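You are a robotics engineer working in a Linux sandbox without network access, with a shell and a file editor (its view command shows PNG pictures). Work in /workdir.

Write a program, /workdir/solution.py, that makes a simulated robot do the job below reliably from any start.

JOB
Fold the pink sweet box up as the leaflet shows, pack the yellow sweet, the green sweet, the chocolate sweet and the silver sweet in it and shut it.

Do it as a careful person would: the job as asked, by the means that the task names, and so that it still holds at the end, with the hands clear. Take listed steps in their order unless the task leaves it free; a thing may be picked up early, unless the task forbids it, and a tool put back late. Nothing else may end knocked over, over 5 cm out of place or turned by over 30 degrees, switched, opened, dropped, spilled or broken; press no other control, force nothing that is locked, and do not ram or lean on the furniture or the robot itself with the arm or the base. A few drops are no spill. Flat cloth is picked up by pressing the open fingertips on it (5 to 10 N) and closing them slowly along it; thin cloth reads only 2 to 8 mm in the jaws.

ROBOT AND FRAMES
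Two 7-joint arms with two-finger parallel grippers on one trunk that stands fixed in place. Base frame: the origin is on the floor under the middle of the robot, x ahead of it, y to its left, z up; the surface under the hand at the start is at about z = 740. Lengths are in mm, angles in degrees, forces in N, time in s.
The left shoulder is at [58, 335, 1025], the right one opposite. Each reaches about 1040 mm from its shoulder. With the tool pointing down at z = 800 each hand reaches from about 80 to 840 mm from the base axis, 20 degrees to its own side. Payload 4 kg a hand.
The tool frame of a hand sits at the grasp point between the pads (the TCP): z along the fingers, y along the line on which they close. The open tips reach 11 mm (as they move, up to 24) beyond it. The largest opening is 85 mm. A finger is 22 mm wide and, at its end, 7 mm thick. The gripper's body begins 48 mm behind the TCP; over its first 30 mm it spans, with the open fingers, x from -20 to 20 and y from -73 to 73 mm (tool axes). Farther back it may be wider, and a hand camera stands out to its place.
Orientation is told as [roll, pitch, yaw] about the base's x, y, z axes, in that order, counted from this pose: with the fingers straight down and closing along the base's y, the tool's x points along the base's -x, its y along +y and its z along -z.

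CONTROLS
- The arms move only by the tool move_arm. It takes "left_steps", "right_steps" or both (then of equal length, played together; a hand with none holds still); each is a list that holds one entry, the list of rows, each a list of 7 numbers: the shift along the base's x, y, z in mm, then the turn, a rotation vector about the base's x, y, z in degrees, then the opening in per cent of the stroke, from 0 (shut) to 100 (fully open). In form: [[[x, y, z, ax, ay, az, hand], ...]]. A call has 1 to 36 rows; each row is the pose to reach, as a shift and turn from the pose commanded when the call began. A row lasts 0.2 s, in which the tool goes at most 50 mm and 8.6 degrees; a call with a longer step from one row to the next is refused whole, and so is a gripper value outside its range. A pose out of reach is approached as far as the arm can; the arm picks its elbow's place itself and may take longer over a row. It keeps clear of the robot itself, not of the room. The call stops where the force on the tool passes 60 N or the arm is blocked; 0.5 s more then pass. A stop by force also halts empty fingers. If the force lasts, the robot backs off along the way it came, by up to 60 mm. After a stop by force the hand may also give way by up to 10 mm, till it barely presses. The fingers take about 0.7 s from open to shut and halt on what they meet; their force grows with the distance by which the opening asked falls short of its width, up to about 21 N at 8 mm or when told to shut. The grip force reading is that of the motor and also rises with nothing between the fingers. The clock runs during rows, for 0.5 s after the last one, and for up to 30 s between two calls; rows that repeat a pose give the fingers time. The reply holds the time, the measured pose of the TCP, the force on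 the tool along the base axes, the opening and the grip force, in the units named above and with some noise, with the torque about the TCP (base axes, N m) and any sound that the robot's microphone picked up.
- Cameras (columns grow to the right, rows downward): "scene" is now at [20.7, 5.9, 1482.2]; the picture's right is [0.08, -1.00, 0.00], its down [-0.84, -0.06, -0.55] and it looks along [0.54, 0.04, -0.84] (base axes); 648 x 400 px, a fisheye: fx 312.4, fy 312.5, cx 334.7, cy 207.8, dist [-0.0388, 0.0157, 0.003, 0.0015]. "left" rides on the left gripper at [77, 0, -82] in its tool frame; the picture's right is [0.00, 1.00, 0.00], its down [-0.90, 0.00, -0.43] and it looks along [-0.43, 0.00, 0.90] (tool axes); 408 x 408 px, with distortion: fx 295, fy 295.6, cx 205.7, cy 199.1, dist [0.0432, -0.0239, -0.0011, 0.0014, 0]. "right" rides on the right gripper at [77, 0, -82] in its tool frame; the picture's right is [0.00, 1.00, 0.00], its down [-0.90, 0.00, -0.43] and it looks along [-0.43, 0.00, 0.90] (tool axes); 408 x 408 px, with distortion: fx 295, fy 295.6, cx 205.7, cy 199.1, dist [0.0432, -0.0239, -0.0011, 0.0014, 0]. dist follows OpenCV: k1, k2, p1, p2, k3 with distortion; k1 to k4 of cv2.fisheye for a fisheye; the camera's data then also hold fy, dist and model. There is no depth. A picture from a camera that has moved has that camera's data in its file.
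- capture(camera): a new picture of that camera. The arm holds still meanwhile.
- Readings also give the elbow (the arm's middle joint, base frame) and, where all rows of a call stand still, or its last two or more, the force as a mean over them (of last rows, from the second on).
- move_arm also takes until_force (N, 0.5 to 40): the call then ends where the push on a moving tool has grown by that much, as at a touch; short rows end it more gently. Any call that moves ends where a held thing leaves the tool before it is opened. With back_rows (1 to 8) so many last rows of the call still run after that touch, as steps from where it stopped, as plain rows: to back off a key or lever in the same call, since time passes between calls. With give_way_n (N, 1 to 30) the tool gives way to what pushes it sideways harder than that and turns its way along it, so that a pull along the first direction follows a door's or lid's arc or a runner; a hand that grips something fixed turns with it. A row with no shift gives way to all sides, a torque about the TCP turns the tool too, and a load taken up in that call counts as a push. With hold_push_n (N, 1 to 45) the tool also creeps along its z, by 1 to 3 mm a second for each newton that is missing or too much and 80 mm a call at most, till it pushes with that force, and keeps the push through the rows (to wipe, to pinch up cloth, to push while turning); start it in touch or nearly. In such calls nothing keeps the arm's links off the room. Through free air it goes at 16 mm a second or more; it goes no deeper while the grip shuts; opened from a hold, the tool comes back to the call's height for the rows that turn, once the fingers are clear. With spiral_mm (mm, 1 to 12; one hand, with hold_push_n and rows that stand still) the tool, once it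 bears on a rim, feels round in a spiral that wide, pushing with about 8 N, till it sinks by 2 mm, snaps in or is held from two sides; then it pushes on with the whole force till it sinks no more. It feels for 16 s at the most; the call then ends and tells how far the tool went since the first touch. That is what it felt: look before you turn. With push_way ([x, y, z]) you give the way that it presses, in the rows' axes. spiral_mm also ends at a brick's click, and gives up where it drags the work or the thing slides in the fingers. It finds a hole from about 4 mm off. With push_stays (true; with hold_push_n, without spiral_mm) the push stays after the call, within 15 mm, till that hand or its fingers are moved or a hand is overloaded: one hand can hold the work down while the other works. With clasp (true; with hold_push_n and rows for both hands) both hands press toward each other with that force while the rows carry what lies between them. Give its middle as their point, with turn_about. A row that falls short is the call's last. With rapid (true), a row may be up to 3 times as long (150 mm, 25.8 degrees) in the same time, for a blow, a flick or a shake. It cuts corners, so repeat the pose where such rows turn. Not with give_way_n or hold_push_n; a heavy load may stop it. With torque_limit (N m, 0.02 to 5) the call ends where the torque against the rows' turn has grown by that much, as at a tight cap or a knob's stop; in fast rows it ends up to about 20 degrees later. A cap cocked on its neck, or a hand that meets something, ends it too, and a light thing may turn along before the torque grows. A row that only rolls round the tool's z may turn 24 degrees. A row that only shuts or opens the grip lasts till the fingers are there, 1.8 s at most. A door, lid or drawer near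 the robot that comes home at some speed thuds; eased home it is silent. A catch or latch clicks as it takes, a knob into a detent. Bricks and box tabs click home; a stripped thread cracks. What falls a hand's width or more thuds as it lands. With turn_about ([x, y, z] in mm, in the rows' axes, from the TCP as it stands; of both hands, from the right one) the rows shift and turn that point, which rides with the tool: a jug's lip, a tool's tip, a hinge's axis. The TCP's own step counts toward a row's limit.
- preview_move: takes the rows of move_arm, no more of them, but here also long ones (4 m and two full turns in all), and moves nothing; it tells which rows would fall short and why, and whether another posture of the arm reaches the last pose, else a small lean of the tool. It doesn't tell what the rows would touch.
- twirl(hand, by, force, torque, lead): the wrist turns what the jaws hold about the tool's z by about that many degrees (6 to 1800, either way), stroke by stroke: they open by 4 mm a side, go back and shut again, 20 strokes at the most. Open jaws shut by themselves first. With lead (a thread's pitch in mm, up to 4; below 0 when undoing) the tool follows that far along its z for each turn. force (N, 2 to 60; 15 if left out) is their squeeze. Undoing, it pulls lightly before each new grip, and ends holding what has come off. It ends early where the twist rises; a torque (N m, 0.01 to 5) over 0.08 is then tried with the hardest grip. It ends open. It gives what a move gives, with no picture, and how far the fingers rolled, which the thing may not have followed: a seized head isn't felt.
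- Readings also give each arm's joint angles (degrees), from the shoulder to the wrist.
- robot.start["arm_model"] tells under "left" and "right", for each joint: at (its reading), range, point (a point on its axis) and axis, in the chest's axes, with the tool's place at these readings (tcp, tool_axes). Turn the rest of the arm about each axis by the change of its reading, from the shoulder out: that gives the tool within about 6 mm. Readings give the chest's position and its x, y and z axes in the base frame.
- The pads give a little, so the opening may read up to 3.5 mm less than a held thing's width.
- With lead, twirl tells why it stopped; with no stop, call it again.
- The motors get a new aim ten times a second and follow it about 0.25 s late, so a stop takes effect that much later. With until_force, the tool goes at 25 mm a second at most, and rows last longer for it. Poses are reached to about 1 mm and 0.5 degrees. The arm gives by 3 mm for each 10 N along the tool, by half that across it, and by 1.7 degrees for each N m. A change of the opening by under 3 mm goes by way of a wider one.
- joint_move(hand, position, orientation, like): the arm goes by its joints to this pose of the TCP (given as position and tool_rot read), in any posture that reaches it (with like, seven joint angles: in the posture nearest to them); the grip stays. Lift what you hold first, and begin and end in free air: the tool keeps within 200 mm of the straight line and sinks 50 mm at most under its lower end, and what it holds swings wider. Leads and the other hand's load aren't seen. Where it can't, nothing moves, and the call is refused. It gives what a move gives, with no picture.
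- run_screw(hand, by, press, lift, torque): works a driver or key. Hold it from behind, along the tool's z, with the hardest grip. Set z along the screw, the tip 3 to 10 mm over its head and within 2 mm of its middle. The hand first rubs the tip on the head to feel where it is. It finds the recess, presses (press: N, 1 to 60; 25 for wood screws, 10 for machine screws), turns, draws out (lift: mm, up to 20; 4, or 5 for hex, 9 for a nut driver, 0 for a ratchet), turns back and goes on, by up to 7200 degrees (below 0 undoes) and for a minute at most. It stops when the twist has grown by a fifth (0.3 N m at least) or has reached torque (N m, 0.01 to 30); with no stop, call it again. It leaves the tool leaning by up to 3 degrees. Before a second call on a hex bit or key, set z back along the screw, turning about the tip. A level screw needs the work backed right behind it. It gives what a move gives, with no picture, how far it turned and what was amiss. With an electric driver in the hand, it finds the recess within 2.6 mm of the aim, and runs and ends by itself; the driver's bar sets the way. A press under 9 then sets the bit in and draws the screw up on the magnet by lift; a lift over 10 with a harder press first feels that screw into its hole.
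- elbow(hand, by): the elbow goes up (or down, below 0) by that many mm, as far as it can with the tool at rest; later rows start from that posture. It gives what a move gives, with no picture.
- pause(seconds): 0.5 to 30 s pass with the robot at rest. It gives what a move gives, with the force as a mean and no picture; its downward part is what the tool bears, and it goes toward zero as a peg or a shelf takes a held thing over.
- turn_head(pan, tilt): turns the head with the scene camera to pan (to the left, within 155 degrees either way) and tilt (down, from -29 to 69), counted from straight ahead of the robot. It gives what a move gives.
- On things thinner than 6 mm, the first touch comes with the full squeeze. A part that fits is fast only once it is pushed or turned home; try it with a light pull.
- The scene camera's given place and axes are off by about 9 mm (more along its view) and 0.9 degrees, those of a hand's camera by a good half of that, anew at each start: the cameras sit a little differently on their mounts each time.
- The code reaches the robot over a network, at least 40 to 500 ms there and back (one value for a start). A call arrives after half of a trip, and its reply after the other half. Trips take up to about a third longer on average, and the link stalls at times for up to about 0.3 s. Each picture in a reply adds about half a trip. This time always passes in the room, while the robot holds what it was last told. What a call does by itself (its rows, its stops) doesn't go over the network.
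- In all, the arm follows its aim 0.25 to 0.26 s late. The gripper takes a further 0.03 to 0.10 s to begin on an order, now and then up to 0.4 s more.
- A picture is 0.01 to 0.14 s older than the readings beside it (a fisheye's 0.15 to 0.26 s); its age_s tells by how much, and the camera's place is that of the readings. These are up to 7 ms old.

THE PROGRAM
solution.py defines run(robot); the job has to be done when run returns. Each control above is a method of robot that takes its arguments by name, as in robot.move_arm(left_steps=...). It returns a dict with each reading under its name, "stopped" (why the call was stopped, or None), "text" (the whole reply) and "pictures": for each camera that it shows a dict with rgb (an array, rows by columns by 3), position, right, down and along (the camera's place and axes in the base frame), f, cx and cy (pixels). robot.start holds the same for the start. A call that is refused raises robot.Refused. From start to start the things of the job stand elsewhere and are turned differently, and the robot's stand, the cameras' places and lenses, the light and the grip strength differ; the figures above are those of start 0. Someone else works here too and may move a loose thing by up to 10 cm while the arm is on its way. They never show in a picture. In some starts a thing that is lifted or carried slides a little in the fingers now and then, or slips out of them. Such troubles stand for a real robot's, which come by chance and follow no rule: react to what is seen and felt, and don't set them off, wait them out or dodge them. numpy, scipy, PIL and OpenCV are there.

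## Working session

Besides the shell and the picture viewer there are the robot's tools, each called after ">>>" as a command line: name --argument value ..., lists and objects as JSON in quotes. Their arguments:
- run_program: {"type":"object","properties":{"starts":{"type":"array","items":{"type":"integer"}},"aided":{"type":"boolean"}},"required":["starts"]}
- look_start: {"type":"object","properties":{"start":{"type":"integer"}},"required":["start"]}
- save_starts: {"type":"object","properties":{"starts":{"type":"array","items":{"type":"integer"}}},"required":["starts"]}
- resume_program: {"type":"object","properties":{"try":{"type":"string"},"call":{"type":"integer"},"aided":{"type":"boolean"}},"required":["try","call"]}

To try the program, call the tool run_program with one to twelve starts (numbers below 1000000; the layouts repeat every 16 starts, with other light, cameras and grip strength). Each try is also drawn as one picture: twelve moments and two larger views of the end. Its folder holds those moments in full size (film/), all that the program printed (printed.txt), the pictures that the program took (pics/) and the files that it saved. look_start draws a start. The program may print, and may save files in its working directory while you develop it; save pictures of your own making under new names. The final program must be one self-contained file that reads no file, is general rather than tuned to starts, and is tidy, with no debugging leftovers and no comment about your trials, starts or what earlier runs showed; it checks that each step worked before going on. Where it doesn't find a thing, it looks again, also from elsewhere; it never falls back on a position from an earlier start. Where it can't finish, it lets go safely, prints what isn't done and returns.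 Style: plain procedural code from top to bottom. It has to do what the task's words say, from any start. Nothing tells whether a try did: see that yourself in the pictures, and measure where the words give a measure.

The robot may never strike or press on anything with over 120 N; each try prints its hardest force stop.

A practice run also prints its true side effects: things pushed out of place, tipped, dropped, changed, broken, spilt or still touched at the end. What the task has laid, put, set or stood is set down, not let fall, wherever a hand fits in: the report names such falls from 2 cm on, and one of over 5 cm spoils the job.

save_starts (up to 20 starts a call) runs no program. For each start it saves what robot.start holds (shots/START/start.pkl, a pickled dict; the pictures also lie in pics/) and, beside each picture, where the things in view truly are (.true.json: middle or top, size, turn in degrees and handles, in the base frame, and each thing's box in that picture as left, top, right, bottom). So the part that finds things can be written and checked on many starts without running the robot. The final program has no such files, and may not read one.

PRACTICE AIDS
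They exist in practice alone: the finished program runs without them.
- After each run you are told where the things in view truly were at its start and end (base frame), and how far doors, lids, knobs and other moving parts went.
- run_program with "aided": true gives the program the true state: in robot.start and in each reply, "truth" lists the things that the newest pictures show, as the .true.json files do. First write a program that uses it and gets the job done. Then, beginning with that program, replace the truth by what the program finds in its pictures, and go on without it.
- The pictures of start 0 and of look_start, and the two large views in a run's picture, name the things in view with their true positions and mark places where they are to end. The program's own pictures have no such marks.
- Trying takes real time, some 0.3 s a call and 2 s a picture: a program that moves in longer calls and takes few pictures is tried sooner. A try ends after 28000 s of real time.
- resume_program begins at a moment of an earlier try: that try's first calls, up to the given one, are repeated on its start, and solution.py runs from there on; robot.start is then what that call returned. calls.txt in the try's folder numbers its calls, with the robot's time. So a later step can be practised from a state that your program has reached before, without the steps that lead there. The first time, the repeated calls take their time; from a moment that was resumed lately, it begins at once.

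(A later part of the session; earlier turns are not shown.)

```bash
cd /workdir; ls runs/054_start7/film; sed -n '80,103p' runs/054_start7/calls.txt | tr '\n' ';'; echo; sed -n '80,103p' runs/054_start12/calls.txt | tr '\n' ';'; python3 -c "
import cv2,glob,numpy as np
f=sorted(glob.glob('runs/054_start7/film/*'))[-4:]
ims=[cv2.imread(x) for x in f]; print([i.shape for i in ims],f)
a=cv2.imread(sorted(glob.glob('runs/054_start12/pics/*scene.png'))[-1])
ims=[cv2.resize(i,(800,int(800*i.shape[0]/i.shape[1]))) for i in ims[:3]]
ims.append(cv2.resize(a[80:320,160:480],ims[0].shape[1::-1]))
cv2.imwrite('tmp/a.png',np.vstack([np.hstack(ims[:2]),np.hstack(ims[2:])]))"
```

```text
00_0s.png
01_27s.png
02_47s.png
03_60s.png
04_73s.png
05_91s.png
06_109s.png
07_122s.png
08_143s.png
09_172s.png
10_207s.png
11_231s.png
80 177.6 s move_arm;81 184.2 s move_arm;82 187.9 s move_arm;83 190.5 s move_arm;84 191.8 s move_arm;85 195.6 s move_arm;86 197.1 s move_arm;87 200.4 s move_arm;88 201.8 s move_arm;89 202.9 s move_arm;90 207.2 s move_arm;91 211.2 s move_arm;92 216.3 s move_arm;93 217.9 s move_arm;94 219.4 s move_arm;95 220.9 s move_arm;96 222.5 s move_arm;97 224.0 s move_arm;98 225.5 s move_arm;99 227.1 s move_arm;100 228.4 s move_arm;101 229.7 s move_arm;102 231.0 s move_arm;103 231.2 s capture;
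80 202.5 s move_arm;81 206.4 s move_arm;82 209.2 s move_arm;83 210.8 s move_arm;84 214.7 s move_arm;85 216.4 s move_arm;86 219.9 s move_arm;87 221.3 s move_arm;88 222.6 s move_arm;89 226.9 s move_arm;90 231.0 s move_arm;91 236.4 s move_arm;92 238.1 s move_arm;93 239.8 s move_arm;94 242.1 s move_arm;95 243.8 s move_arm;96 246.0 s move_arm;97 247.5 s move_arm;98 249.1 s move_arm;99 250.3 s move_arm;100 252.2 s move_arm;101 253.5 s move_arm;102 255.4 s joint_move;103 258.8 s move_arm;[(400, 640, 3), (400, 640, 3), (400, 640, 3), (400, 640, 3)] ['runs/054_start7/film/08_143s.png', 'runs/054_start7/film/09_172s.png', 'runs/054_start7/film/10_207s.png', 'runs/054_start7/film/11_231s.png']
```

View /workdir/tmp/a.png

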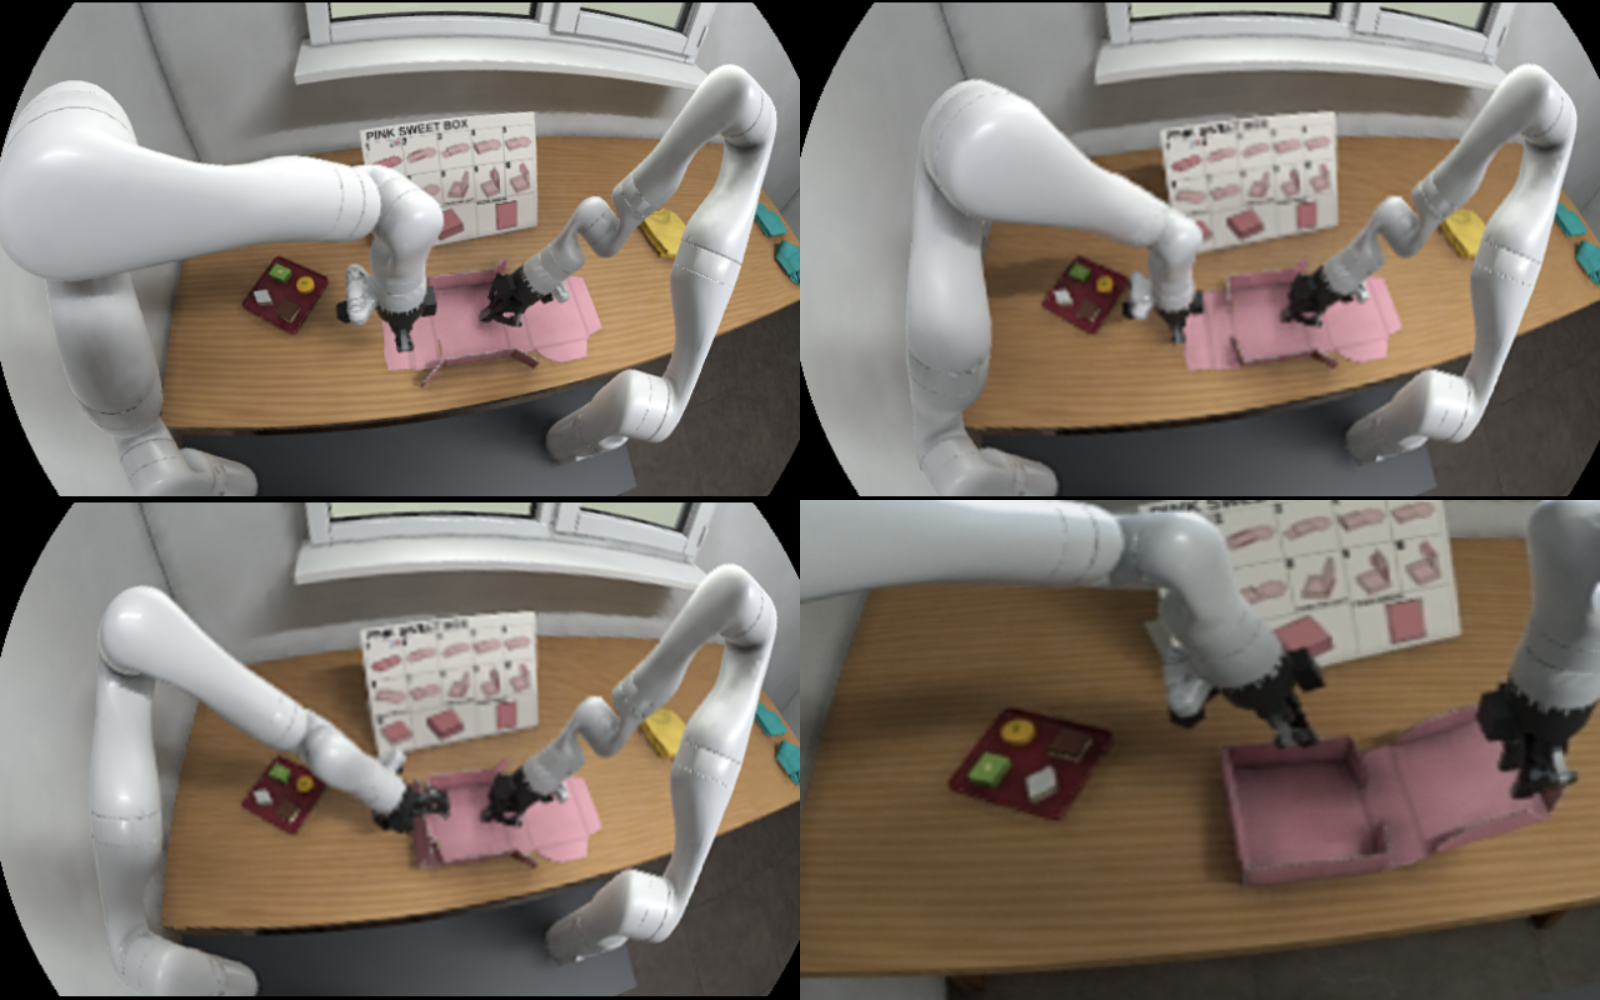

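```bash
cd /workdir; ls; wc -l src/*; cat src/a_head.py src/b_vision.py
```

```text
__pycache__
build.sh
dev
pics
runs
shots
solution.py
src
start0
tmp
  105 src/a_head.py
  180 src/b_vision.py
  256 src/c_move.py
  215 src/d_fold.py
   52 src/debug.txt
   14 src/x1.txt
   11 src/z_run.py
  833 total
"""Fold the pink sweet box, pack the four sweets in it and shut it.

Box frame: the origin is on the table under the middle of the box's base, v points to the
front wall, u to the side away from the robot, z up.  Lengths in mm, angles in degrees.
"""
import cv2
import numpy as np
from scipy.optimize import least_squares
from scipy.spatial.transform import Rotation

TABLE = 740.0
UP = np.array([0.0, 0.0, 1.0])
HANDS = ('left', 'right')
SHOULDERS = {'left': np.array([60, 335, 1025]), 'right': np.array([60, -335, 1025])}
FINGERS_DOWN = np.diag([-1.0, 1.0, -1.0])
HALF_FINGER = 11.8
ENDS = {'near': -1, 'far': 1}

NOW = {}        # the robot, the box's place (x, y, yaw) and the place chosen for the work
READ = {}       # the newest readings
AIM = {}        # hand: commanded position, rotation and opening
MOUNT = {}      # camera: measured error of its mount (shift, turn) in its own axes
WOOD = {}       # camera: the table's colour in its pictures
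FOLDS = {}      # panel: the angle at which it stands
UNSURE = set()  # panels whose angle is known only roughly


class Failed(Exception):
    """A step did not work, also when tried again."""


def cs(angle):
    return np.array([np.cos(np.radians(angle)), np.sin(np.radians(angle))])


def turn(*rotvec):
    return Rotation.from_rotvec(np.array(rotvec, float), degrees=True).as_matrix()


def wrap(angle, period=360):
    return (angle + period / 2) % period - period / 2


def to_world(points, place=None):
    x, y, yaw = NOW['place'] if place is None else place
    return np.asarray(points, float) @ turn(0, 0, yaw).T + [x, y, TABLE]


def to_box(points):
    x, y, yaw = NOW['place']
    return (np.asarray(points, float) - [x, y, TABLE]) @ turn(0, 0, yaw)


# ---------------------------------------------------------------- the box's shape

def both_halves(half):
    return half + [(-u, v) for u, v in reversed(half)]


def along_outline(corners, spacing=5.0):
    corners = np.array(corners, float)
    return np.vstack([np.linspace(a, b, int(np.linalg.norm(b - a) / spacing) + 1, endpoint=False)
                      for a, b in zip(corners, np.roll(corners, -1, axis=0))])


def panel_list():
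    """Each panel of the flat blank: name, parent's index, point on its hinge, way out, outline."""
    panels = [
        ('base', None, (0, 0), (0, 1), both_halves([(91.5, -76.5), (91.5, 76.5)])),
        ('front', 0, (0, 76.5), (0, 1), both_halves([(91.8, 76.5), (91.8, 127.6)])),
        ('top', 1, (0, 127.6), (0, 1), both_halves([(89, 127.6), (89, 134.4)])),
        ('inner', 2, (0, 134.4), (0, 1), both_halves(
            [(89, 134.4), (86, 182.5), (69, 182.5), (66, 185.5), (35, 185.5), (32, 182.5)])),
        ('back', 0, (0, -76.5), (0, -1), both_halves([(91.5, -76.5), (91.5, -127.6)])),
        ('lid', 4, (0, -127.6), (0, -1), both_halves([(87.5, -127.6), (87.5, -271.4)])),
        ('flap', 5, (0, -271.4), (0, -1), both_halves([(82, -271.4), (70.5, -313.6)]))]
    wing = [(87.5, -134), (102, -141), (117, -159), (128.8, -181), (128.8, -247), (87.5, -263.5)]
    ear = [(94, 73.2), (140.7, 73.2), (140.7, 112), (131, 131.5), (94, 131.5)]
    for end, s in ENDS.items():
        side = len(panels)
        panels.append((end + ' side', 0, (s * 91.5, 0), (s, 0),
                       [(s * 91.5, -73.2), (s * 142.6, -73.2), (s * 142.6, 73.2), (s * 91.5, 73.2)]))
        panels.append((end + ' front ear', side, (0, 73.2), (0, 1), [(s * u, v) for u, v in ear]))
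        panels.append((end + ' back ear', side, (0, -73.2), (0, -1), [(s * u, -v) for u, v in ear]))
        panels.append((end + ' wing', 5, (s * 87.5, 0), (s, 0), [(s * u, v) for u, v in wing]))
    return [(*panel[:4], along_outline(panel[4])) for panel in panels]


PANELS = panel_list()


def box_faces(folds):
    """Name and outline, in the box frame, of both faces of every panel at these fold angles."""
    frames, faces = [], []
    for name, parent, hinge, way, outline in PANELS:
        rot, shift = (np.eye(3), np.zeros(3)) if parent is None else frames[parent]
        hinge = np.array([*hinge, 1.0])
        fold = turn(*np.cross([*way, 0], UP) * folds.get(name, 0))
        rot, shift = rot @ fold, shift + rot @ (hinge - fold @ hinge)
        frames.append((rot, shift))
        for z in (0.0, 2.0):
            faces.append((name, np.c_[outline, np.full(len(outline), z)] @ rot.T + shift))
    return faces


# ---------------------------------------------------------------- pictures

def look(camera):
    """A new picture, with its colours told as differences from the table's wood."""
    view = dict(NOW['robot'].capture(camera=camera)['pictures'][camera], camera=camera)
    logs = np.log(cv2.GaussianBlur(view['rgb'].astype(np.float32), (0, 0), 0.7) + 4)
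    colour = np.dstack([logs[..., 0] - logs[..., 1], logs[..., 2] - logs[..., 1], logs[..., 1]])
    red, blue, light = colour.transpose(2, 0, 1)
    brown = (red > 0.05) & (red < 0.6) & (blue < -0.18) & (blue > -0.7) & (light > 3.5)
    if brown.mean() > 0.1 or camera not in WOOD:
        WOOD[camera] = np.median(colour[brown], axis=0)
    view['colour'] = colour - WOOD[camera]
    red, blue, light = view['colour'].transpose(2, 0, 1)
    view['wood'] = (abs(red) < 0.15) & (blue < 0.17) & (blue > -0.3) & (light > -1.3)
    view['pink'] = (red > -0.07) & (red < 0.33) & (blue > 0.23) & (light > -1.0)
    return view


def project(view, points, mount=None):
    """Pixels of points that are given in the base frame."""
    mount = MOUNT.get(view['camera'], np.zeros(6)) if mount is None else mount
    axes = np.array([view['right'], view['down'], view['along']])
    seen = ((np.asarray(points, float) - view['position']) @ axes.T - mount[:3]) @ turn(*mount[3:])
    x, y, z = np.moveaxis(seen, -1, 0)
    k = view['dist']
    if view['model'] == 'fisheye':
        radius = np.hypot(x, y) + 1e-9
        t = np.arctan2(radius, z)
        scale = t * (1 + k[0] * t ** 2 + k[1] * t ** 4 + k[2] * t ** 6 + k[3] * t ** 8) / radius
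        a, b = x * scale, y * scale
    else:
        x, y = x / np.maximum(z, 5), y / np.maximum(z, 5)
        r2 = np.minimum(x * x + y * y, 1.2)
        scale = 1 + k[0] * r2 + k[1] * r2 ** 2 + k[4] * r2 ** 3
        a = x * scale + 2 * k[2] * x * y + k[3] * (r2 + 2 * x * x)
        b = y * scale + 2 * k[3] * x * y + k[2] * (r2 + 2 * y * y)
    return np.stack([view['f'] * a + view['cx'], view['fy'] * b + view['cy']], axis=-1)


def sample(image, pixels, outside=0):
    pixels = np.clip(pixels, -1e4, 1e4).astype(np.float32)
    return cv2.remap(image.astype(np.float32), pixels[..., 0], pixels[..., 1], cv2.INTER_LINEAR,
                     borderValue=(outside,) * 3)


def grid(xs, ys, z):
    x, y = np.meshgrid(xs, ys, indexing='ij')
    return np.dstack([x, y, np.full(x.shape, float(z))])


def silhouette(view, outlines):
    mask = np.zeros(view['wood'].shape, np.uint8)
    for pixels in outlines:
        cv2.fillPoly(mask, [np.clip(pixels * 8, -1e5, 1e5).round().astype(np.int32)], 1, shift=3)
    return mask


def edge_matches(view, faces, place, reach):
    """Points of the box's silhouette, the card-to-wood edge seen near each, and its normal."""
    outlines = [project(view, to_world(points, place)) for _, points in faces]
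    mask = silhouette(view, outlines)
    sure = [i for i, (name, _) in enumerate(faces) if name not in UNSURE]
    rough = silhouette(view, [p for i, p in enumerate(outlines) if i not in sure])
    points = np.vstack([faces[i][1] for i in sure])
    pixels = np.vstack([outlines[i] for i in sure])
    before, after = (np.vstack([np.roll(outlines[i], k, axis=0) for i in sure]) for k in (1, -1))
    normal = (after - before)[:, ::-1] * [1, -1]
    normal /= np.linalg.norm(normal, axis=1, keepdims=True) + 1e-9
    straight = abs(((pixels - before) * normal).sum(1)) < 0.1 * np.linalg.norm(pixels - before, axis=1)
    covered = sample(mask, pixels[:, None] + normal[:, None] * [[-2.0], [2.0]], 1) > 0.5
    normal[covered[:, 1]] *= -1
    steps = np.arange(-reach - 6, reach + 7)
    lines = pixels[:, None] + normal[:, None] * steps[:, None]
    pink, wood, blue = (sample(im, lines) for im in (view['pink'], view['wood'], view['colour'][..., 1]))
    usable = straight & (covered[:, 0] != covered[:, 1]) & (sample(rough, lines).max(1) == 0)
    matches = []
    for i in np.flatnonzero(usable):
        starts = 6 + np.flatnonzero((wood[i, 6:-6] >= 0.5) & (wood[i, 5:-7] < 0.5))
        starts = [j for j in starts if wood[i, j + 1:j + 5].min() > 0.5 and pink[i, j - 6:j].sum() > 1.5]
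        if starts:
            j = min(starts, key=lambda j: abs(steps[j]))
            inside, outside = blue[i, j - 4:j - 2].mean(), blue[i, j + 2:j + 4].mean()
            if inside - outside > 0.15:
                share = np.clip((blue[i, j - 2:j + 2] - outside) / (inside - outside), 0, 1)
                edge = pixels[i] + normal[i] * (steps[j] - 2.5 + share.sum())
                matches.append([*points[i], *edge, *normal[i]])
    return np.array(matches).reshape(-1, 7)


def fit_box(views, place, reaches=(12, 6, 4), calibrate=False):
    """The box's place that best explains its edges, and how many edge points agree with it.

    With calibrate, the errors of the cameras' mounts are measured along with it.
    """
    faces = box_faces(FOLDS)
    cameras = sorted({view['camera'] for view in views}) if calibrate else []
    values = np.concatenate([place] + [MOUNT.get(camera, np.zeros(6)) for camera in cameras])
    prior = np.r_[place, np.zeros(6 * len(cameras))]
    spread = np.r_[10, 10, 3, [6, 6, 6, 0.7, 0.7, 0.7] * len(cameras)]

    def misses(values, matches):
        mounts = dict(zip(cameras, values[3:].reshape(-1, 6)))
        parts = [(values - prior) / spread]
        for view, m in zip(views, matches):
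            pixels = project(view, to_world(m[:, :3], values[:3]), mounts.get(view['camera']))
            parts.append(((pixels - m[:, 3:5]) * m[:, 5:]).sum(1))
        return np.concatenate(parts)

    for reach in reaches:
        matches = [edge_matches(view, faces, values[:3], reach if view['camera'] in HANDS else reach // 3 + 2)
                   for view in views]
        result = least_squares(misses, values, args=(matches,), loss='soft_l1', x_scale=spread)
        values = result.x
        MOUNT.update(zip(cameras, values[3:].reshape(-1, 6)))
    return values[:3], int((abs(result.fun[len(values):]) < 2).sum())


def mismatch(views, place, folds):
    """Share of the box's area in these pictures that contradicts this place and these folds."""
    faces = box_faces(folds)
    wrong = area = 0
    for view in views:
        mask = silhouette(view, [project(view, to_world(points, place)) for _, points in faces]) > 0
        _, blobs = cv2.connectedComponents(view['pink'].astype(np.uint8))
        pink = view['pink'] & np.isin(blobs, np.unique(blobs[mask]))
        wrong += (mask & view['wood']).sum() + (pink & ~mask).sum()
        area += (mask & (view['wood'] | pink)).sum()
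    return (wrong + 1) / (area + 1)


def measure_fold(views, name, angles):
    """The one of these angles at which the pictures show this panel; it is kept in FOLDS."""
    FOLDS[name] = float(min(angles, key=lambda a: mismatch(views, NOW['place'], {**FOLDS, name: a})))
    return FOLDS[name]


def search_box(view, yaws):
    """The box's rough place from the scene picture alone, or None."""
    ground = grid(np.arange(100, 1000, 5), np.arange(-900, 700, 5), TABLE)
    pink = sample(view['pink'] & (view['colour'][..., 2] > -0.3), project(view, ground)) > 0.5
    pink = cv2.morphologyEx(pink.astype(np.uint8), cv2.MORPH_OPEN, np.ones((5, 5), np.uint8))
    count, blobs, stats, _ = cv2.connectedComponentsWithStats(pink)
    if count < 2 or stats[1:, 4].max() < 300:
        return None
    middle = ground[blobs == 1 + stats[1:, 4].argmax()].mean(axis=0)
    points = np.vstack([p for _, p in box_faces(FOLDS)[::2]])[::6]
    vote = cv2.GaussianBlur(view['pink'].astype(np.float32) - view['wood'], (0, 0), 2)
    shifts = grid(np.arange(-100, 101, 10), np.arange(-100, 101, 10), 0).reshape(-1, 1, 3)
    guesses = []
    for yaw in yaws:
        turned = points @ turn(0, 0, yaw).T
        origins = shifts + middle - turned.mean(axis=0) * [1, 1, 0]
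        scores = sample(vote, project(view, origins + turned)).mean(axis=1)
        guesses.append((scores.max(), *origins[scores.argmax(), 0, :2], yaw))
    best = max(guesses)
    rival = max((g for g in guesses if abs(wrap(g[3] - best[3])) > 90), default=best)
    places = [fit_box([view], np.array(g[1:]), (24, 12, 6))[0] for g in {best, rival}]
    place = min(places, key=lambda place: mismatch([view], place, FOLDS))
    return place if mismatch([view], place, FOLDS) < 0.3 else None


def working_place(view):
    """A place for the box that both arms reach well and that has free table around it."""
    xs, ys = np.arange(0, 1100, 5), np.arange(-900, 700, 5)
    blank = silhouette(view, [project(view, to_world(points)) for _, points in box_faces(FOLDS)])
    free = view['wood'] | (cv2.dilate(blank, np.ones((5, 5), np.uint8)) > 0)
    free = (sample(free, project(view, grid(xs, ys, TABLE))) > 0.5).astype(np.uint8)
    free = cv2.morphologyEx(free, cv2.MORPH_CLOSE, np.ones((3, 3), np.uint8))
    room = 5 * (cv2.distanceTransform(free, cv2.DIST_L2, 5) - cv2.distanceTransform(1 - free, cv2.DIST_L2, 5))
    needed = along_outline([(-168, -260), (-168, 130), (-95, 215), (95, 215), (150, 130), (195, 40),
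                            (195, -260), (60, -350), (-60, -350)], 15)
    origins = grid(np.arange(300, 700, 5), np.arange(-300, 50, 5), 0).reshape(-1, 3)[:, :2]
    cells = (origins[:, None] + needed - [xs[0], ys[0]]) / 5
    clear = np.minimum(sample(room, cells[..., ::-1]), 16)
    reach = np.linalg.norm(origins[:, None] + [[140, 80], [30, -35]] - SHOULDERS['left'][:2], axis=2).max(axis=1)
    score = (clear.min(axis=1) + clear.mean(axis=1) - 0.01 * np.maximum(reach - 660, 0) ** 2
             - 0.1 * np.linalg.norm(origins - [480, -170], axis=1))
    return np.r_[origins[score.argmax()], 0.0]
```

```bash
cd /workdir; cat src/c_move.py
```

```text
# ---------------------------------------------------------------- moving the hands

def measured(hand):
    angles = Rotation.from_euler('xyz', READ[hand + '_tool_rot'], degrees=True)
    return np.array(READ[hand + '_position'], float), angles.as_matrix() @ FINGERS_DOWN


def resync(hand):
    AIM[hand] = (*measured(hand), AIM[hand][2])


def tip_length(opening):
    return 24 - 13 * (opening / 100) ** 2


def tip(hand):
    """Where the middle of the fingertips is, in the box frame."""
    position, rot = measured(hand)
    return to_box(position + rot[:, 2] * tip_length(AIM[hand][2]))


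def force(hand):
    return np.array(READ[hand + '_wrist_force']) @ turn(0, 0, NOW['place'][2])


def world_pose(point, camera, opening=0, tilt=np.eye(3)):
    """Fingertips down at a point of the base frame, the hand's camera toward this bearing."""
    rot = tilt @ turn(0, 0, camera + 180) @ FINGERS_DOWN
    return np.asarray(point, float) - rot[:, 2] * tip_length(opening), rot, opening


def pose(u, v, z, camera, lean=0, opening=0, lean_u=0):
    """Fingertips at a point of the box frame, the hand leaning toward +v and toward +u."""
    tilt = turn(0, 0, NOW['place'][2]) @ turn(-lean, lean_u, 0)
    return world_pose(to_world([u, v, z]), camera, opening, tilt)


def least_lean(hand, goal, most):
    """The least lean at which the pose goal(lean) keeps the wrist far enough from its shoulder."""
    for lean in range(most):
        position, rot, _ = goal(lean)
        if np.linalg.norm(position - 280 * rot[:, 2] - SHOULDERS[hand]) > 262:
            return lean
    return most


def shifted(hand, du=0, dv=0, dz=0):
    position, rot, opening = AIM[hand]
    return position + turn(0, 0, NOW['place'][2]) @ [du, dv, dz], rot, opening


def compliance(hand):
    """How far the tool gives for each newton (mm/N), from the arm's posture."""
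    model = NOW['robot'].start['arm_model'][hand]
    position, tool = measured(hand)
    rot, shift = np.array(READ['chest axes']).T, np.array(READ['chest position'])
    levers = []
    for point, axis, zero, angle in zip(model['point'], model['axis'], model['at'],
                                        READ[hand + '_joint angles']):
        point, axis = rot @ point + shift, rot @ axis
        levers.append(np.cross(axis, position - point))
        swing = turn(*axis * (angle - zero))
        rot, shift = swing @ rot, swing @ (shift - point) + point
    levers = np.array(levers)
    joints = np.diag([1.1e-6] * 4 + [1.8e-6] * 3)
    return levers.T @ joints @ levers + 0.18 * np.outer(tool[:, 2], tool[:, 2]) + 0.12 * np.eye(3)


def pushing(hand, goal, push):
    """The pose to command so that the hand, held up at goal, pushes with this force (box frame)."""
    return goal[0] + compliance(hand) @ turn(0, 0, NOW['place'][2]) @ push, goal[1], goal[2]


def turn_between(a, b):
    return Rotation.from_matrix(b[1] @ a[1].T).as_rotvec(degrees=True)


def move(step=45, hold=0, left=None, right=None, **options):
    """Lead the hands through a pose or a list of poses; True if a touch ended the move early."""
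    paths = {hand: path if isinstance(path, list) else [path]
             for hand, path in zip(HANDS, (left, right)) if path is not None}
    rows = [{hand: AIM[hand] for hand in paths}]
    for i in range(max(map(len, paths.values()))):
        start = rows[-1]
        goal = {hand: path[min(i, len(path) - 1)] for hand, path in paths.items()}
        count = int(np.ceil(max(max(1, np.linalg.norm(goal[h][0] - start[h][0]) / step,
                                    np.linalg.norm(turn_between(start[h], goal[h])) / 8) for h in paths)))
        for share in np.arange(1, count + 1) / count:
            rows.append({h: (start[h][0] + (goal[h][0] - start[h][0]) * share,
                             turn(*turn_between(start[h], goal[h]) * share) @ start[h][1], goal[h][2])
                         for h in paths})
    rows = rows[1:] + rows[-1:] * hold
    while rows:
        far = any(np.linalg.norm(turn_between(AIM[h], row[h])) > 165 for row in rows[:36] for h in paths)
        batch = rows[:20 if far else 36]
        steps = {h + '_steps': [[[float(x) for x in (*(row[h][0] - AIM[h][0]),
                                                     *turn_between(AIM[h], row[h]), row[h][2])]
                                 for row in batch]] for h in paths}
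        READ.update(NOW['robot'].move_arm(**steps, **options))
        AIM.update(batch[-1])
        done = len(batch)
        for hand in paths:
            if hand + ' hand out of reach' in READ['text']:
                if np.linalg.norm(measured(hand)[0] - AIM[hand][0]) > 3:
                    resync(hand)
        if READ['stopped']:
            for hand in paths:
                resync(hand)
            if 'left the tool' in READ['text'] and not NOW.get('carrying'):
                done = int(READ['text'].split('stopped in row ')[1].split()[0])
            elif 'until_force' in options:
                return True
            else:
                raise Failed('a move was stopped: %s' % READ['stopped'])
        rows = rows[done:]
    return False


def go(hand, path, step=45, hold=0, **options):
    return move(step, hold, **{hand: path}, **options)


def go_by_joints(hand, goal, like=None):
    """Move in free air to an absolute pose, which also makes AIM exact again."""
    angles = Rotation.from_matrix(goal[1] @ FINGERS_DOWN).as_euler('xyz', degrees=True)
    READ.update(NOW['robot'].joint_move(
        hand=hand, position=[float(x) for x in goal[0]], orientation=[float(a) for a in angles],
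        like=like or [float(a) for a in READ[hand + '_joint angles']]))
    AIM[hand] = (goal[0], goal[1], AIM[hand][2])


def press_down(hand, newtons, height):
    """Lower the shut fingers onto the card and leave them pressing; False if it isn't at this height."""
    touched = go(hand, shifted(hand, dz=height - 6 - tip(hand)[2]), 4, until_force=3)
    if not touched or abs(tip(hand)[2] - height) > 6:
        return False
    way = compliance(hand) @ -UP
    way /= np.linalg.norm(way)
    go(hand, AIM[hand], hold=7, hold_push_n=float(-newtons * way[2]), push_stays=True,
       push_way=[float(x) for x in way])
    return True


def lift_off(hand, height=90):
    """Take the pressure off without dragging the card, and rise."""
    position, rot, opening = AIM[hand]
    unloaded = position + compliance(hand) @ READ[hand + '_wrist_force']
    go(hand, [(unloaded, rot, opening), (unloaded + 12 * UP, rot, opening)], 8, hold=1)
    resync(hand)
    go(hand, shifted(hand, dz=max(1, height - tip(hand)[2])))
    go_by_joints(hand, AIM[hand])


# ---------------------------------------------------------------- finding the box and laying it right

def park(opening=0):
    move(left=world_pose([400, 230, 1020], 90, opening), right=world_pose([400, -430, 1020], -90, opening))


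def get_ready():
    """Bring both hands into postures from which they can turn freely over the table."""
    for hand in HANDS:
        AIM[hand] = (*measured(hand), 100)
    NOW['robot'].turn_head(pan=-8, tilt=55)
    move(left=(np.array([420.0, 200, 1050]), *AIM['left'][1:]),
         right=(np.array([420.0, -250, 1050]), *AIM['right'][1:]))
    go_by_joints('left', world_pose([420, 200, 1030], 90), [-30, 30, -20, 90, 10, 70, -90])
    go_by_joints('right', world_pose([420, -300, 1030], -90), [30, 30, -20, 90, 10, 70, -130])


def survey():
    """Find the flat blank, measure the cameras' mounts on it and choose the working place."""
    for pan in (-8, -30, 15, -8):
        NOW['robot'].turn_head(pan=pan, tilt=55)
        park(100)
        MOUNT.clear()
        views = [look('scene')]
        place = search_box(views[0], range(-180, 180, 6))
        if place is None:
            continue
        middle = to_world([0, -60, 0], place)
        for height, left, right in ((220, 90, -90), (180, 0, 0), (90, 80, -90)):
            move(left=world_pose(middle + [0, 140, height], left, 100),
                 right=world_pose(middle + [0, -140, height], right, 100))
            views += [look('left'), look('right')]
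        place = fit_box(views[:5], place, (36, 16), calibrate=True)[0]
        place = fit_box(views, place, (10, 5, 4), calibrate=True)[0]
        if max(mismatch([view], place, FOLDS) for view in views) < 0.15:
            NOW['place'] = place
            NOW['home'] = working_place(views[0])
            return
    raise Failed('the flat box was not found')


def locate(*cameras):
    """Look where the box is now; gives the pictures and how far it lies from where it was."""
    views = [look(camera) for camera in ('scene', *cameras)]
    before = NOW['place']
    place = fit_box(views, before)[0]
    if mismatch(views[:1], place, FOLDS) > 0.12:
        guess = search_box(views[0], before[2] + np.arange(-60, 61, 6))
        if guess is not None:
            place = min(place, fit_box(views, guess)[0], key=lambda p: mismatch(views, p, FOLDS))
    if mismatch(views, place, FOLDS) > 0.35:
        raise Failed('the box is not to be seen as it should be')
    NOW['place'] = place
    return views, distance(place, before)


def distance(place, other):
    return np.linalg.norm(place[:2] - other[:2]) + 2.5 * abs(wrap(place[2] - other[2]))


def slide_blank():
    """Slide the flat blank to the working place between two fingertips in corners of its outline."""
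    corners = {'left': ([-95, 143.3], [-1, 1], 90), 'right': ([121.5, -143.3], [1, -0.5], -90)}
    for _ in range(6):
        start, home = NOW['place'], NOW['home']
        if distance(start, home) < 12:
            return
        change = np.r_[home[:2] - start[:2], np.clip(wrap(home[2] - start[2]), -45, 45)]

        def in_corners(*stops):
            return {hand: [world_pose(to_world([*np.add(corner, np.multiply(way, out)), z], start + share * change),
                                      camera + start[2] + share * change[2]) for out, z, share in stops]
                    for hand, (corner, way, camera) in corners.items()}

        move(**in_corners((10, 130, 0)))
        if locate(*HANDS)[1] > 8:
            continue
        move(**in_corners((8, 12, 0)))
        move(3, hold=1, **in_corners((8, -1.5, 0), (-1, -1.5, 0)))
        move(10, hold=2, **in_corners(*[(-1, -1.5, share) for share in np.linspace(0, 1, 13)[1:]]))
        move(4, **in_corners((7, -1, 1), (7, 10, 1)))
        move(**in_corners((7, 130, 1)))
        NOW['place'] = start + change
        locate(*HANDS)
    raise Failed('the box could not be slid to a free place')


def hold_box(hand, spot, lean, newtons, other):
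    """Press the box on the table at a spot (u, v, z), the other hand waiting at its pose other."""
    camera = 90 if hand == 'left' else -90
    free = HANDS[hand == 'left']
    for _ in range(4):
        move(**{hand: pose(*spot[:2], 100, camera, lean), free: pose(*other)})
        if locate(hand)[1] > 8:
            continue
        height = spot[2] + HALF_FINGER * abs(cs(lean)[1])
        go(hand, pose(*spot[:2], height + 10, camera, lean), 30)
        if press_down(hand, newtons, height) and locate(*HANDS)[1] < 8:
            return
        lift_off(hand)
    raise Failed('the box could not be held down')
```

```bash
cd /workdir; cat src/d_fold.py src/z_run.py src/debug.txt src/x1.txt build.sh
```

```text
# ---------------------------------------------------------------- folding

def straight(length):
    """Where the edge of a plain panel is (outward, up) at a fold angle, less a way back along it."""
    return lambda angle, back=0: (length - back) * cs(angle)


def hooked(angle, back=0):
    """The same for the wall top and the inner wall, which share the bend and lift the front wall a little."""
    front = min(8, angle / 4) * np.clip((160 - angle) / 60, 0, 1)
    inner = min(angle / 2, max(14, angle - 150))
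    return 51.1 * (cs(front) - [1, 0]) + 6.8 * cs(front + angle - inner) + (48.1 - back) * cs(front + angle)


def meet_edge(hand, hinge, way, length, camera, push, lean=0):
    """Slide the shut fingers along the table till they push on a panel's edge.

    Gives a function for the pose at which the fingers' side is at (outward, up) from the
    hinge and pushes with the given force.
    """
    out = np.r_[way, 0.0]

    def at(x, z, fx=0, fz=0):
        point = np.r_[hinge, z + 6 * abs(cs(lean)[1])] + out * (x + HALF_FINGER)
        return pushing(hand, pose(*point, camera, lean), fx * out + fz * UP)

    go(hand, at(length + 6, 10), 25)
    go(hand, [at(length + 6, 0, 0, -5), at(length + 1, 0, -3, -5), at(length, 0, -push, -5),
              at(length, 0, -push, -2)], 3, hold=3)
    for i in range(3):
        felt, found = force(hand), (tip(hand)[:2] - hinge) @ way - HALF_FINGER
        if (felt @ out > push - 2 and felt[2] < 3.5) or found < length - 6 or i == 2:
            break
        go(hand, pushing(hand, AIM[hand], (felt @ out - push) * out + (felt[2] - 1.5) * UP), hold=3)
    lag = (to_box(AIM[hand][0]) - to_box(at(found, 0, -felt @ out)[0])) @ out
    offset = found - length if abs(found - length) < 6 else 0
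    return lambda x, z, fx=0, fz=0: at(x + offset + lag * min(1, abs(fx) / 6), z, fx, fz)


def lifting_arc(at, shape, top, push):
    """Poses that raise an edge by friction while the fingers keep pushing on it."""
    poses = []
    for angle in np.r_[1.5, 4, 8:top + 1:5.5]:
        (c, s), rub = cs(angle), min(3, angle / 5)
        poses.append(at(*shape(angle), -push * c - rub * s, -0.6 * push * s + rub * c))
    return poses


def crease(hand, hinge, way, length, camera, end, squeeze, shape=None, lean=0):
    """Raise a flat panel and bend it over to the angle end, far enough for it to stay folded."""
    shape = shape or straight(length)

    def behind(angle, load=3):
        c, s = cs(angle)
        if angle <= 90:
            x, z = shape(angle)
            return at(x + 1, max(2, z - 13), -load - 7 * c * c, 1.5 * c)
        x, z = shape(angle, 10)
        return at(x + s, z + 1 - c, -load * s, load * c)

    for _ in range(4):
        at = meet_edge(hand, hinge, way, length, camera, 12, lean)
        go(hand, lifting_arc(at, shape, 47, 12), hold=1)
        again = [at(length - 2, length * 0.6), at(length + 6, length * 0.4), at(length + 6, 3), at(length + 6, 2)]
        go(hand, again + [behind(a) for a in (8, 8, 8, *range(14, min(110, end) + 1, 6))], 15, hold=2)
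        if np.linalg.norm(force(hand)) > 1.3:
            break
        go(hand, [at(0, length + 15), at(length + 8, length)], 20)
    else:
        raise Failed('a panel could not be raised')
    go(hand, [behind(a, 3 + (squeeze - 3) * max(0, a - 140) / max(1, end - 140))
              for a in (*range(117, end, 7), end)], hold=5)
    go(hand, [behind(a, 0) for a in range(end, 90, -14)] + [at(14, length - 8), at(20, length + 25)])


def fold_side(end, hand, v):
    s = ENDS[end]
    crease(hand, (s * 91.5, v), (s, 0), 51, 0, 162, 24)
    FOLDS.update({end + ' side': 89, end + ' front ear': -37, end + ' back ear': -37})
    UNSURE.update(FOLDS)


def fold_sides():
    """Fold both sides up; the right hand is left holding the box."""
    hold_box('left', (0, 40, 2), 30, 35, (150, -50, 100, 0))
    fold_side('far', 'right', -30)
    go('right', [pose(100, -120, 120, 0), pose(0, -150, 120, -90)])
    lift_off('left')
    go('left', pose(-60, 140, 110, 45))
    hold_box('right', (0, -30, 2), -30, 35, (-150, 60, 100, 0))
    fold_side('near', 'left', 40)
    go('left', [pose(-110, 110, 110, 0), pose(-60, 150, 110, 90)])


def turn_ear(hand, su, sv, camera):
    """Sweep an ear of a standing side round its upright crease, well into the box."""
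    def behind(angle, z=15):
        c, s = cs(angle)
        along, normal = np.array([-su * s, sv * c]), np.array([su * c, sv * s])
        u, v = [su * 92, sv * 73.2] + 40 * along + normal * (10 * abs(c) + 11 * abs(s))
        lean = least_lean(hand, lambda a: pose(u, v, 15, camera, lean_u=a), 15)
        return pose(u, v, z, camera, lean_u=lean)

    go(hand, [behind(-66, 80), behind(-66)], 30)
    go(hand, [behind(a) for a in (*range(-50, 150, 12), 150)], hold=2)
    go(hand, [behind(a) for a in (*range(150, 60, -15), 55)] + [behind(55, 85)])


def fork(v, z, width, lean):
    """Open fingers astride the front wall, the outer pad's end at (v, z)."""
    c, s = cs(lean)
    return pose(0, v - width / 2 * c, z + width / 2 * s, 0, lean, float(np.clip(width / 0.85, 0, 100)))


def roll_front_wall():
    """Raise the front wall, turn the inner wall over it and pinch the two till the tabs click."""
    for _ in range(3):
        at = meet_edge('left', (0, 76.5), (0, 1), 52, 90, 10)
        go('left', lifting_arc(at, straight(52), 52, 10), hold=2)
        raised = np.linalg.norm(force('left')) > 2
        go('left', [at(50, 31), at(60, 21)], 15)
        if raised:
            break
    go('left', pose(0, 160, 100, 90))

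    def under_wall(angle):
        if angle < 60:
            return [77.5, 1] + 51.1 * cs(angle) - 15 * cs(60)
        return [77.5, 1] + 36 * cs(angle)

    def over_inner_wall(angle):
        c, s = cs(angle)
        v, z = [69.7 - s, 52 + c] - np.interp(angle, [0, 40], [38, 43]) * cs(angle)
        lean = np.interp(angle, [-20, 0, 60], [30, 25, 0])
        width = (77.5 - v) / cs(lean)[0]
        goal = fork(77.5, z - width * cs(lean)[1], width - np.interp(angle, [20, 60], [0, 2]), lean)
        return pushing('left', goal, [0, -2, -4 * c])

    v = under_wall(20)[0]
    go('left', [fork(v + 30, 95, 85, 30), fork(v + 25, 45, 85, 30), fork(v + 8, 7, 85, 30)], 25)
    go('left', [pushing('left', fork(*under_wall(a), 85, 30), [0, -4, 0]) for a in range(20, 91, 5)], hold=1)
    go('left', [over_inner_wall(a) for a in (*range(-20, 66, 5), 68)], 8, hold=1)
    for v, z in ((69, 13), (71, 17), (72, 20), (72, 23), (73, 25), (73, 26), (74, 27)):
        go('left', pose(0, v, z, 0), hold=3)
        if READ['left_gripper_width'] < 11:
            break
    pinched = READ['left_gripper_width'] < 11
    go('left', pose(0, 73, 15, 0), hold=2)
    go('left', pose(0, 73, 16, 0, 0, 40), hold=2)
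    go('left', pose(0, 73, 100, 0, 0, 40))
    return pinched


def fold_front():
    locate('left')
    for end, s in ENDS.items():
        turn_ear('left', s, 1, 90)
        FOLDS[end + ' front ear'] = 85
    go('left', pose(0, 200, 60, 90))
    crease('left', (0, 127.6), (0, 1), 54.9, 90, 178, 10, hooked)
    if not roll_front_wall():
        raise Failed('the front wall did not lock')
    FOLDS.update({'front': 90, 'top': 84, 'inner': 96, 'near side': 90, 'far side': 90,
                  'near front ear': 90, 'far front ear': 90})
    UNSURE.intersection_update({'near back ear', 'far back ear'})
    lift_off('right')


def fold_back_ears():
    hold_box('left', (0, 0, 2), 20, 35, (0, -150, 100, -90))
    for end, s in ENDS.items():
        turn_ear('right', s, -1, -90)
        FOLDS[end + ' back ear'] = 81
    go('right', pose(60, -240, 100, -90))
    lift_off('left', 110)


def crease_lid():
    """Crease the wings square.  The flap keeps some spring: that is what holds the lid shut."""
    hold_box('left', (0, -150, 2), 25, 35, (140, -250, 100, 0))
    for end, s in (('far', 1), ('near', -1)):
        lean = -least_lean('right', lambda a: pose(s * 148, -225, 3, 0, -a), 36)
        go('right', [pose(s * 50, -280, 100, 0, lean), pose(s * 146, -235, 80, 0, lean)])
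        crease('right', (s * 87.5, -225), (s, 0), 40, 0, 168, 12, lean=lean)
        FOLDS[end + ' wing'] = 93
    go('right', [pose(-50, -330, 90, 0), pose(0, -340, 50, -90)])
    crease('right', (0, -271.4), (0, -1), 42.2, -90, 98, 3)
    FOLDS['flap'] = 53
    UNSURE.update(('flap', 'near wing', 'far wing'))
    lift_off('left', 110)


def way_back(angle):
    """Direction (v, z) of a panel of the back that has been turned up by this angle in all."""
    return cs(angle) * [-1, 1]


def raise_back_wall():
    """Swing the back wall and the lid up by the near wing; they settle leaning back."""
    def on_wing(angle, opening, out=0):
        v, z = [-76.5, 1] + 137 * way_back(angle) + 10 * way_back(angle + 90) + out * way_back(angle + 60)
        return (*pose(-87, v, z, -90, angle - 30)[:2], opening)

    hold_box('left', (45, -15, 2), 25, 25, (0, -340, 150, -90))
    go('right', [on_wing(0, 35, 90), on_wing(0, 35)], 25)
    go('right', on_wing(0, 0), hold=1)
    go('right', [on_wing(a, 0) for a in range(3, 76, 3)], hold=2)
    go('right', [on_wing(a, 0) for a in range(70, 34, -5)], hold=1)
    go('right', on_wing(35, 35), hold=1)
    go('right', on_wing(35, 35, 90), 25)
    FOLDS['back'] = 28
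    UNSURE.update(('back', 'lid'))
    lift_off('left', 110)


def run(robot):
    NOW['robot'] = robot
    READ.update(robot.start)
    get_ready()
    survey()
    slide_blank()
    fold_sides()
    fold_front()
    fold_back_ears()
    crease_lid()
    raise_back_wall()


# ======== development logging
import time as _time
np.set_printoptions(suppress=True,precision=1,linewidth=200)
_T={}; _L=open('log.txt','w'); _SEEN=[]
def log(*a):
    print('%4.0f'%READ.get('time_s',0),*a,file=_L,flush=True)
def _take(r):
    if 'truth' in r:
        t=r['truth']; t=t['things'] if isinstance(t,dict) else t
        _SEEN[:]=[x['name'] for x in t]
        for x in t: _T[x['name']]=x
def _angles():
    return ' '.join(f"{''.join(w[0] for w in n[15:].split())}={t['now']:.0f}" for n,t in sorted(_T.items()) if 'now' in t and n in _SEEN and abs(t['now'])>1.5)
def _err():
    b=_T.get('pink sweet box')
    return b and 'place' in NOW and NOW['place']-[*b['centre'][:2],wrap(b['yaw']+180)]
class _Robot:
    def __init__(s,r): s.r=r; s.start=r.start; s.Refused=r.Refused; s.n=0; s.j7={'left':0,'right':0}; _take(r.start)
    def __getattr__(s,name):
        def call(**k):
            r=getattr(s.r,name)(**k); s.n+=1; _take(r)
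            if name!='capture':
                extra=[l for l in r['text'].split('\n') if l and not l.startswith(('time_s','left_','right_','chest','head','left joints','right joints')) and 'as much as was asked' not in l and 'stops so far' not in l]
                if extra and not ('until_force' in k and len(extra)==1 and 'left the' not in extra[0] and 'blocked' not in extra[0]): log('   ! call',s.n,name,extra)
                for h in HANDS: s.j7[h]=max(s.j7[h],abs(r[h+'_joint angles'][6]))
            return r
        return call
def _wrap(name,after):
    f=globals()[name]
    def g(*a,**k):
        r=f(*a,**k); after(r,*a,**k); return r
    globals()[name]=g
def _hand(h): return f"{h[0]} tip {tip(h)} F {force(h)}"
def _stage(n):
    def f(r,*a,**k):
        R=NOW['robot']; log('==',n,'call',R.n,'j7',R.j7,_angles()); R.j7={'left':0,'right':0}
    _wrap(n,f)
_wrap('survey',lambda r:log('survey',NOW['place'],'err',_err(),'home',NOW['home'],{c:list(np.round(m,1).tolist()) for c,m in MOUNT.items()}))
_wrap('locate',lambda r,*c:log(' locate',NOW['robot'].n,c,'moved %.1f'%r[1],'err',_err(),'mis',[round(float(mismatch([v],NOW['place'],FOLDS)),2) for v in r[0]]))
_wrap('meet_edge',lambda r,h,hinge,way,L,*a:log('  edge',hinge,'off %.1f'%((tip(h)[:2]-hinge)@way-HALF_FINGER-L),_hand(h)))
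_wrap('press_down',lambda r,h,*a:log('  press',r,_hand(h)))
_wrap('crease',lambda r,*a,**k:log('  creased',k,_angles()))
_wrap('turn_ear',lambda r,*a:log('  ear',_angles()))
for _n in ('slide_blank','fold_sides','fold_front','fold_back_ears','crease_lid','raise_back_wall'): _stage(_n)
_run=run
def run(robot):
    try: _run(_Robot(robot))
    except Failed as e: log('FAILED',e); print('FAILED',e)
    finally:
        if 'robot' in NOW: look('scene'); log('END',_angles(),_err())

def _box(): b=_T['pink sweet box']; return b['centre'],wrap(b['yaw']+180)
def _exp(robot):
    NOW['robot']=robot; READ.update(robot.start); get_ready(); b=_T['pink sweet box']; NOW['place']=np.array([*b['centre'][:2],wrap(b['yaw']+180)])
    go('right',world_pose([400,-450,1000],-90))
    for opening,depth,change in ((70,3.5,[0,0,20]),(70,8,[0,0,20]),(100,3.5,[0,0,-20]),(35,3.5,[0,0,-20]),(0,3.5,[0,0,20]),(70,3.5,[-30,0,0]),(70,3.5,[0,30,0])):
        look('scene'); b=_T['pink sweet box']; start=NOW['place']=np.array([*b['centre'][:2],wrap(b['yaw']+180)]); change=np.array(change,float)
        stroke=lambda s,h:world_pose(to_world([0,-10,h],start+s*change),60+s*change[2],opening)
        go('left',stroke(0,60)); go('left',stroke(0,16)); t=go('left',stroke(0,-4),4,until_force=3); h=tip('left')[2]-depth; log('touch',opening,depth,change,t,_hand('left'),_box())
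        go('left',stroke(0,h),hold=1); log(' pressed',_hand('left'),READ['left_moment'],READ['left_gripper_width'])
        for a in (0,.5):
            go('left',[stroke(a+s,h) for s in np.linspace(0,.5,8)[1:]]); log(' ',_hand('left'),READ['left_moment'],READ['left_gripper_width'],_box())
        lift_off('left',60)
_run=_exp
#!/bin/bash
cd /workdir; cat src/*.py > solution.py; for x in "$@"; do cat src/$x.txt >> solution.py; done; python3 -m py_compile solution.py && wc -l solution.py
```

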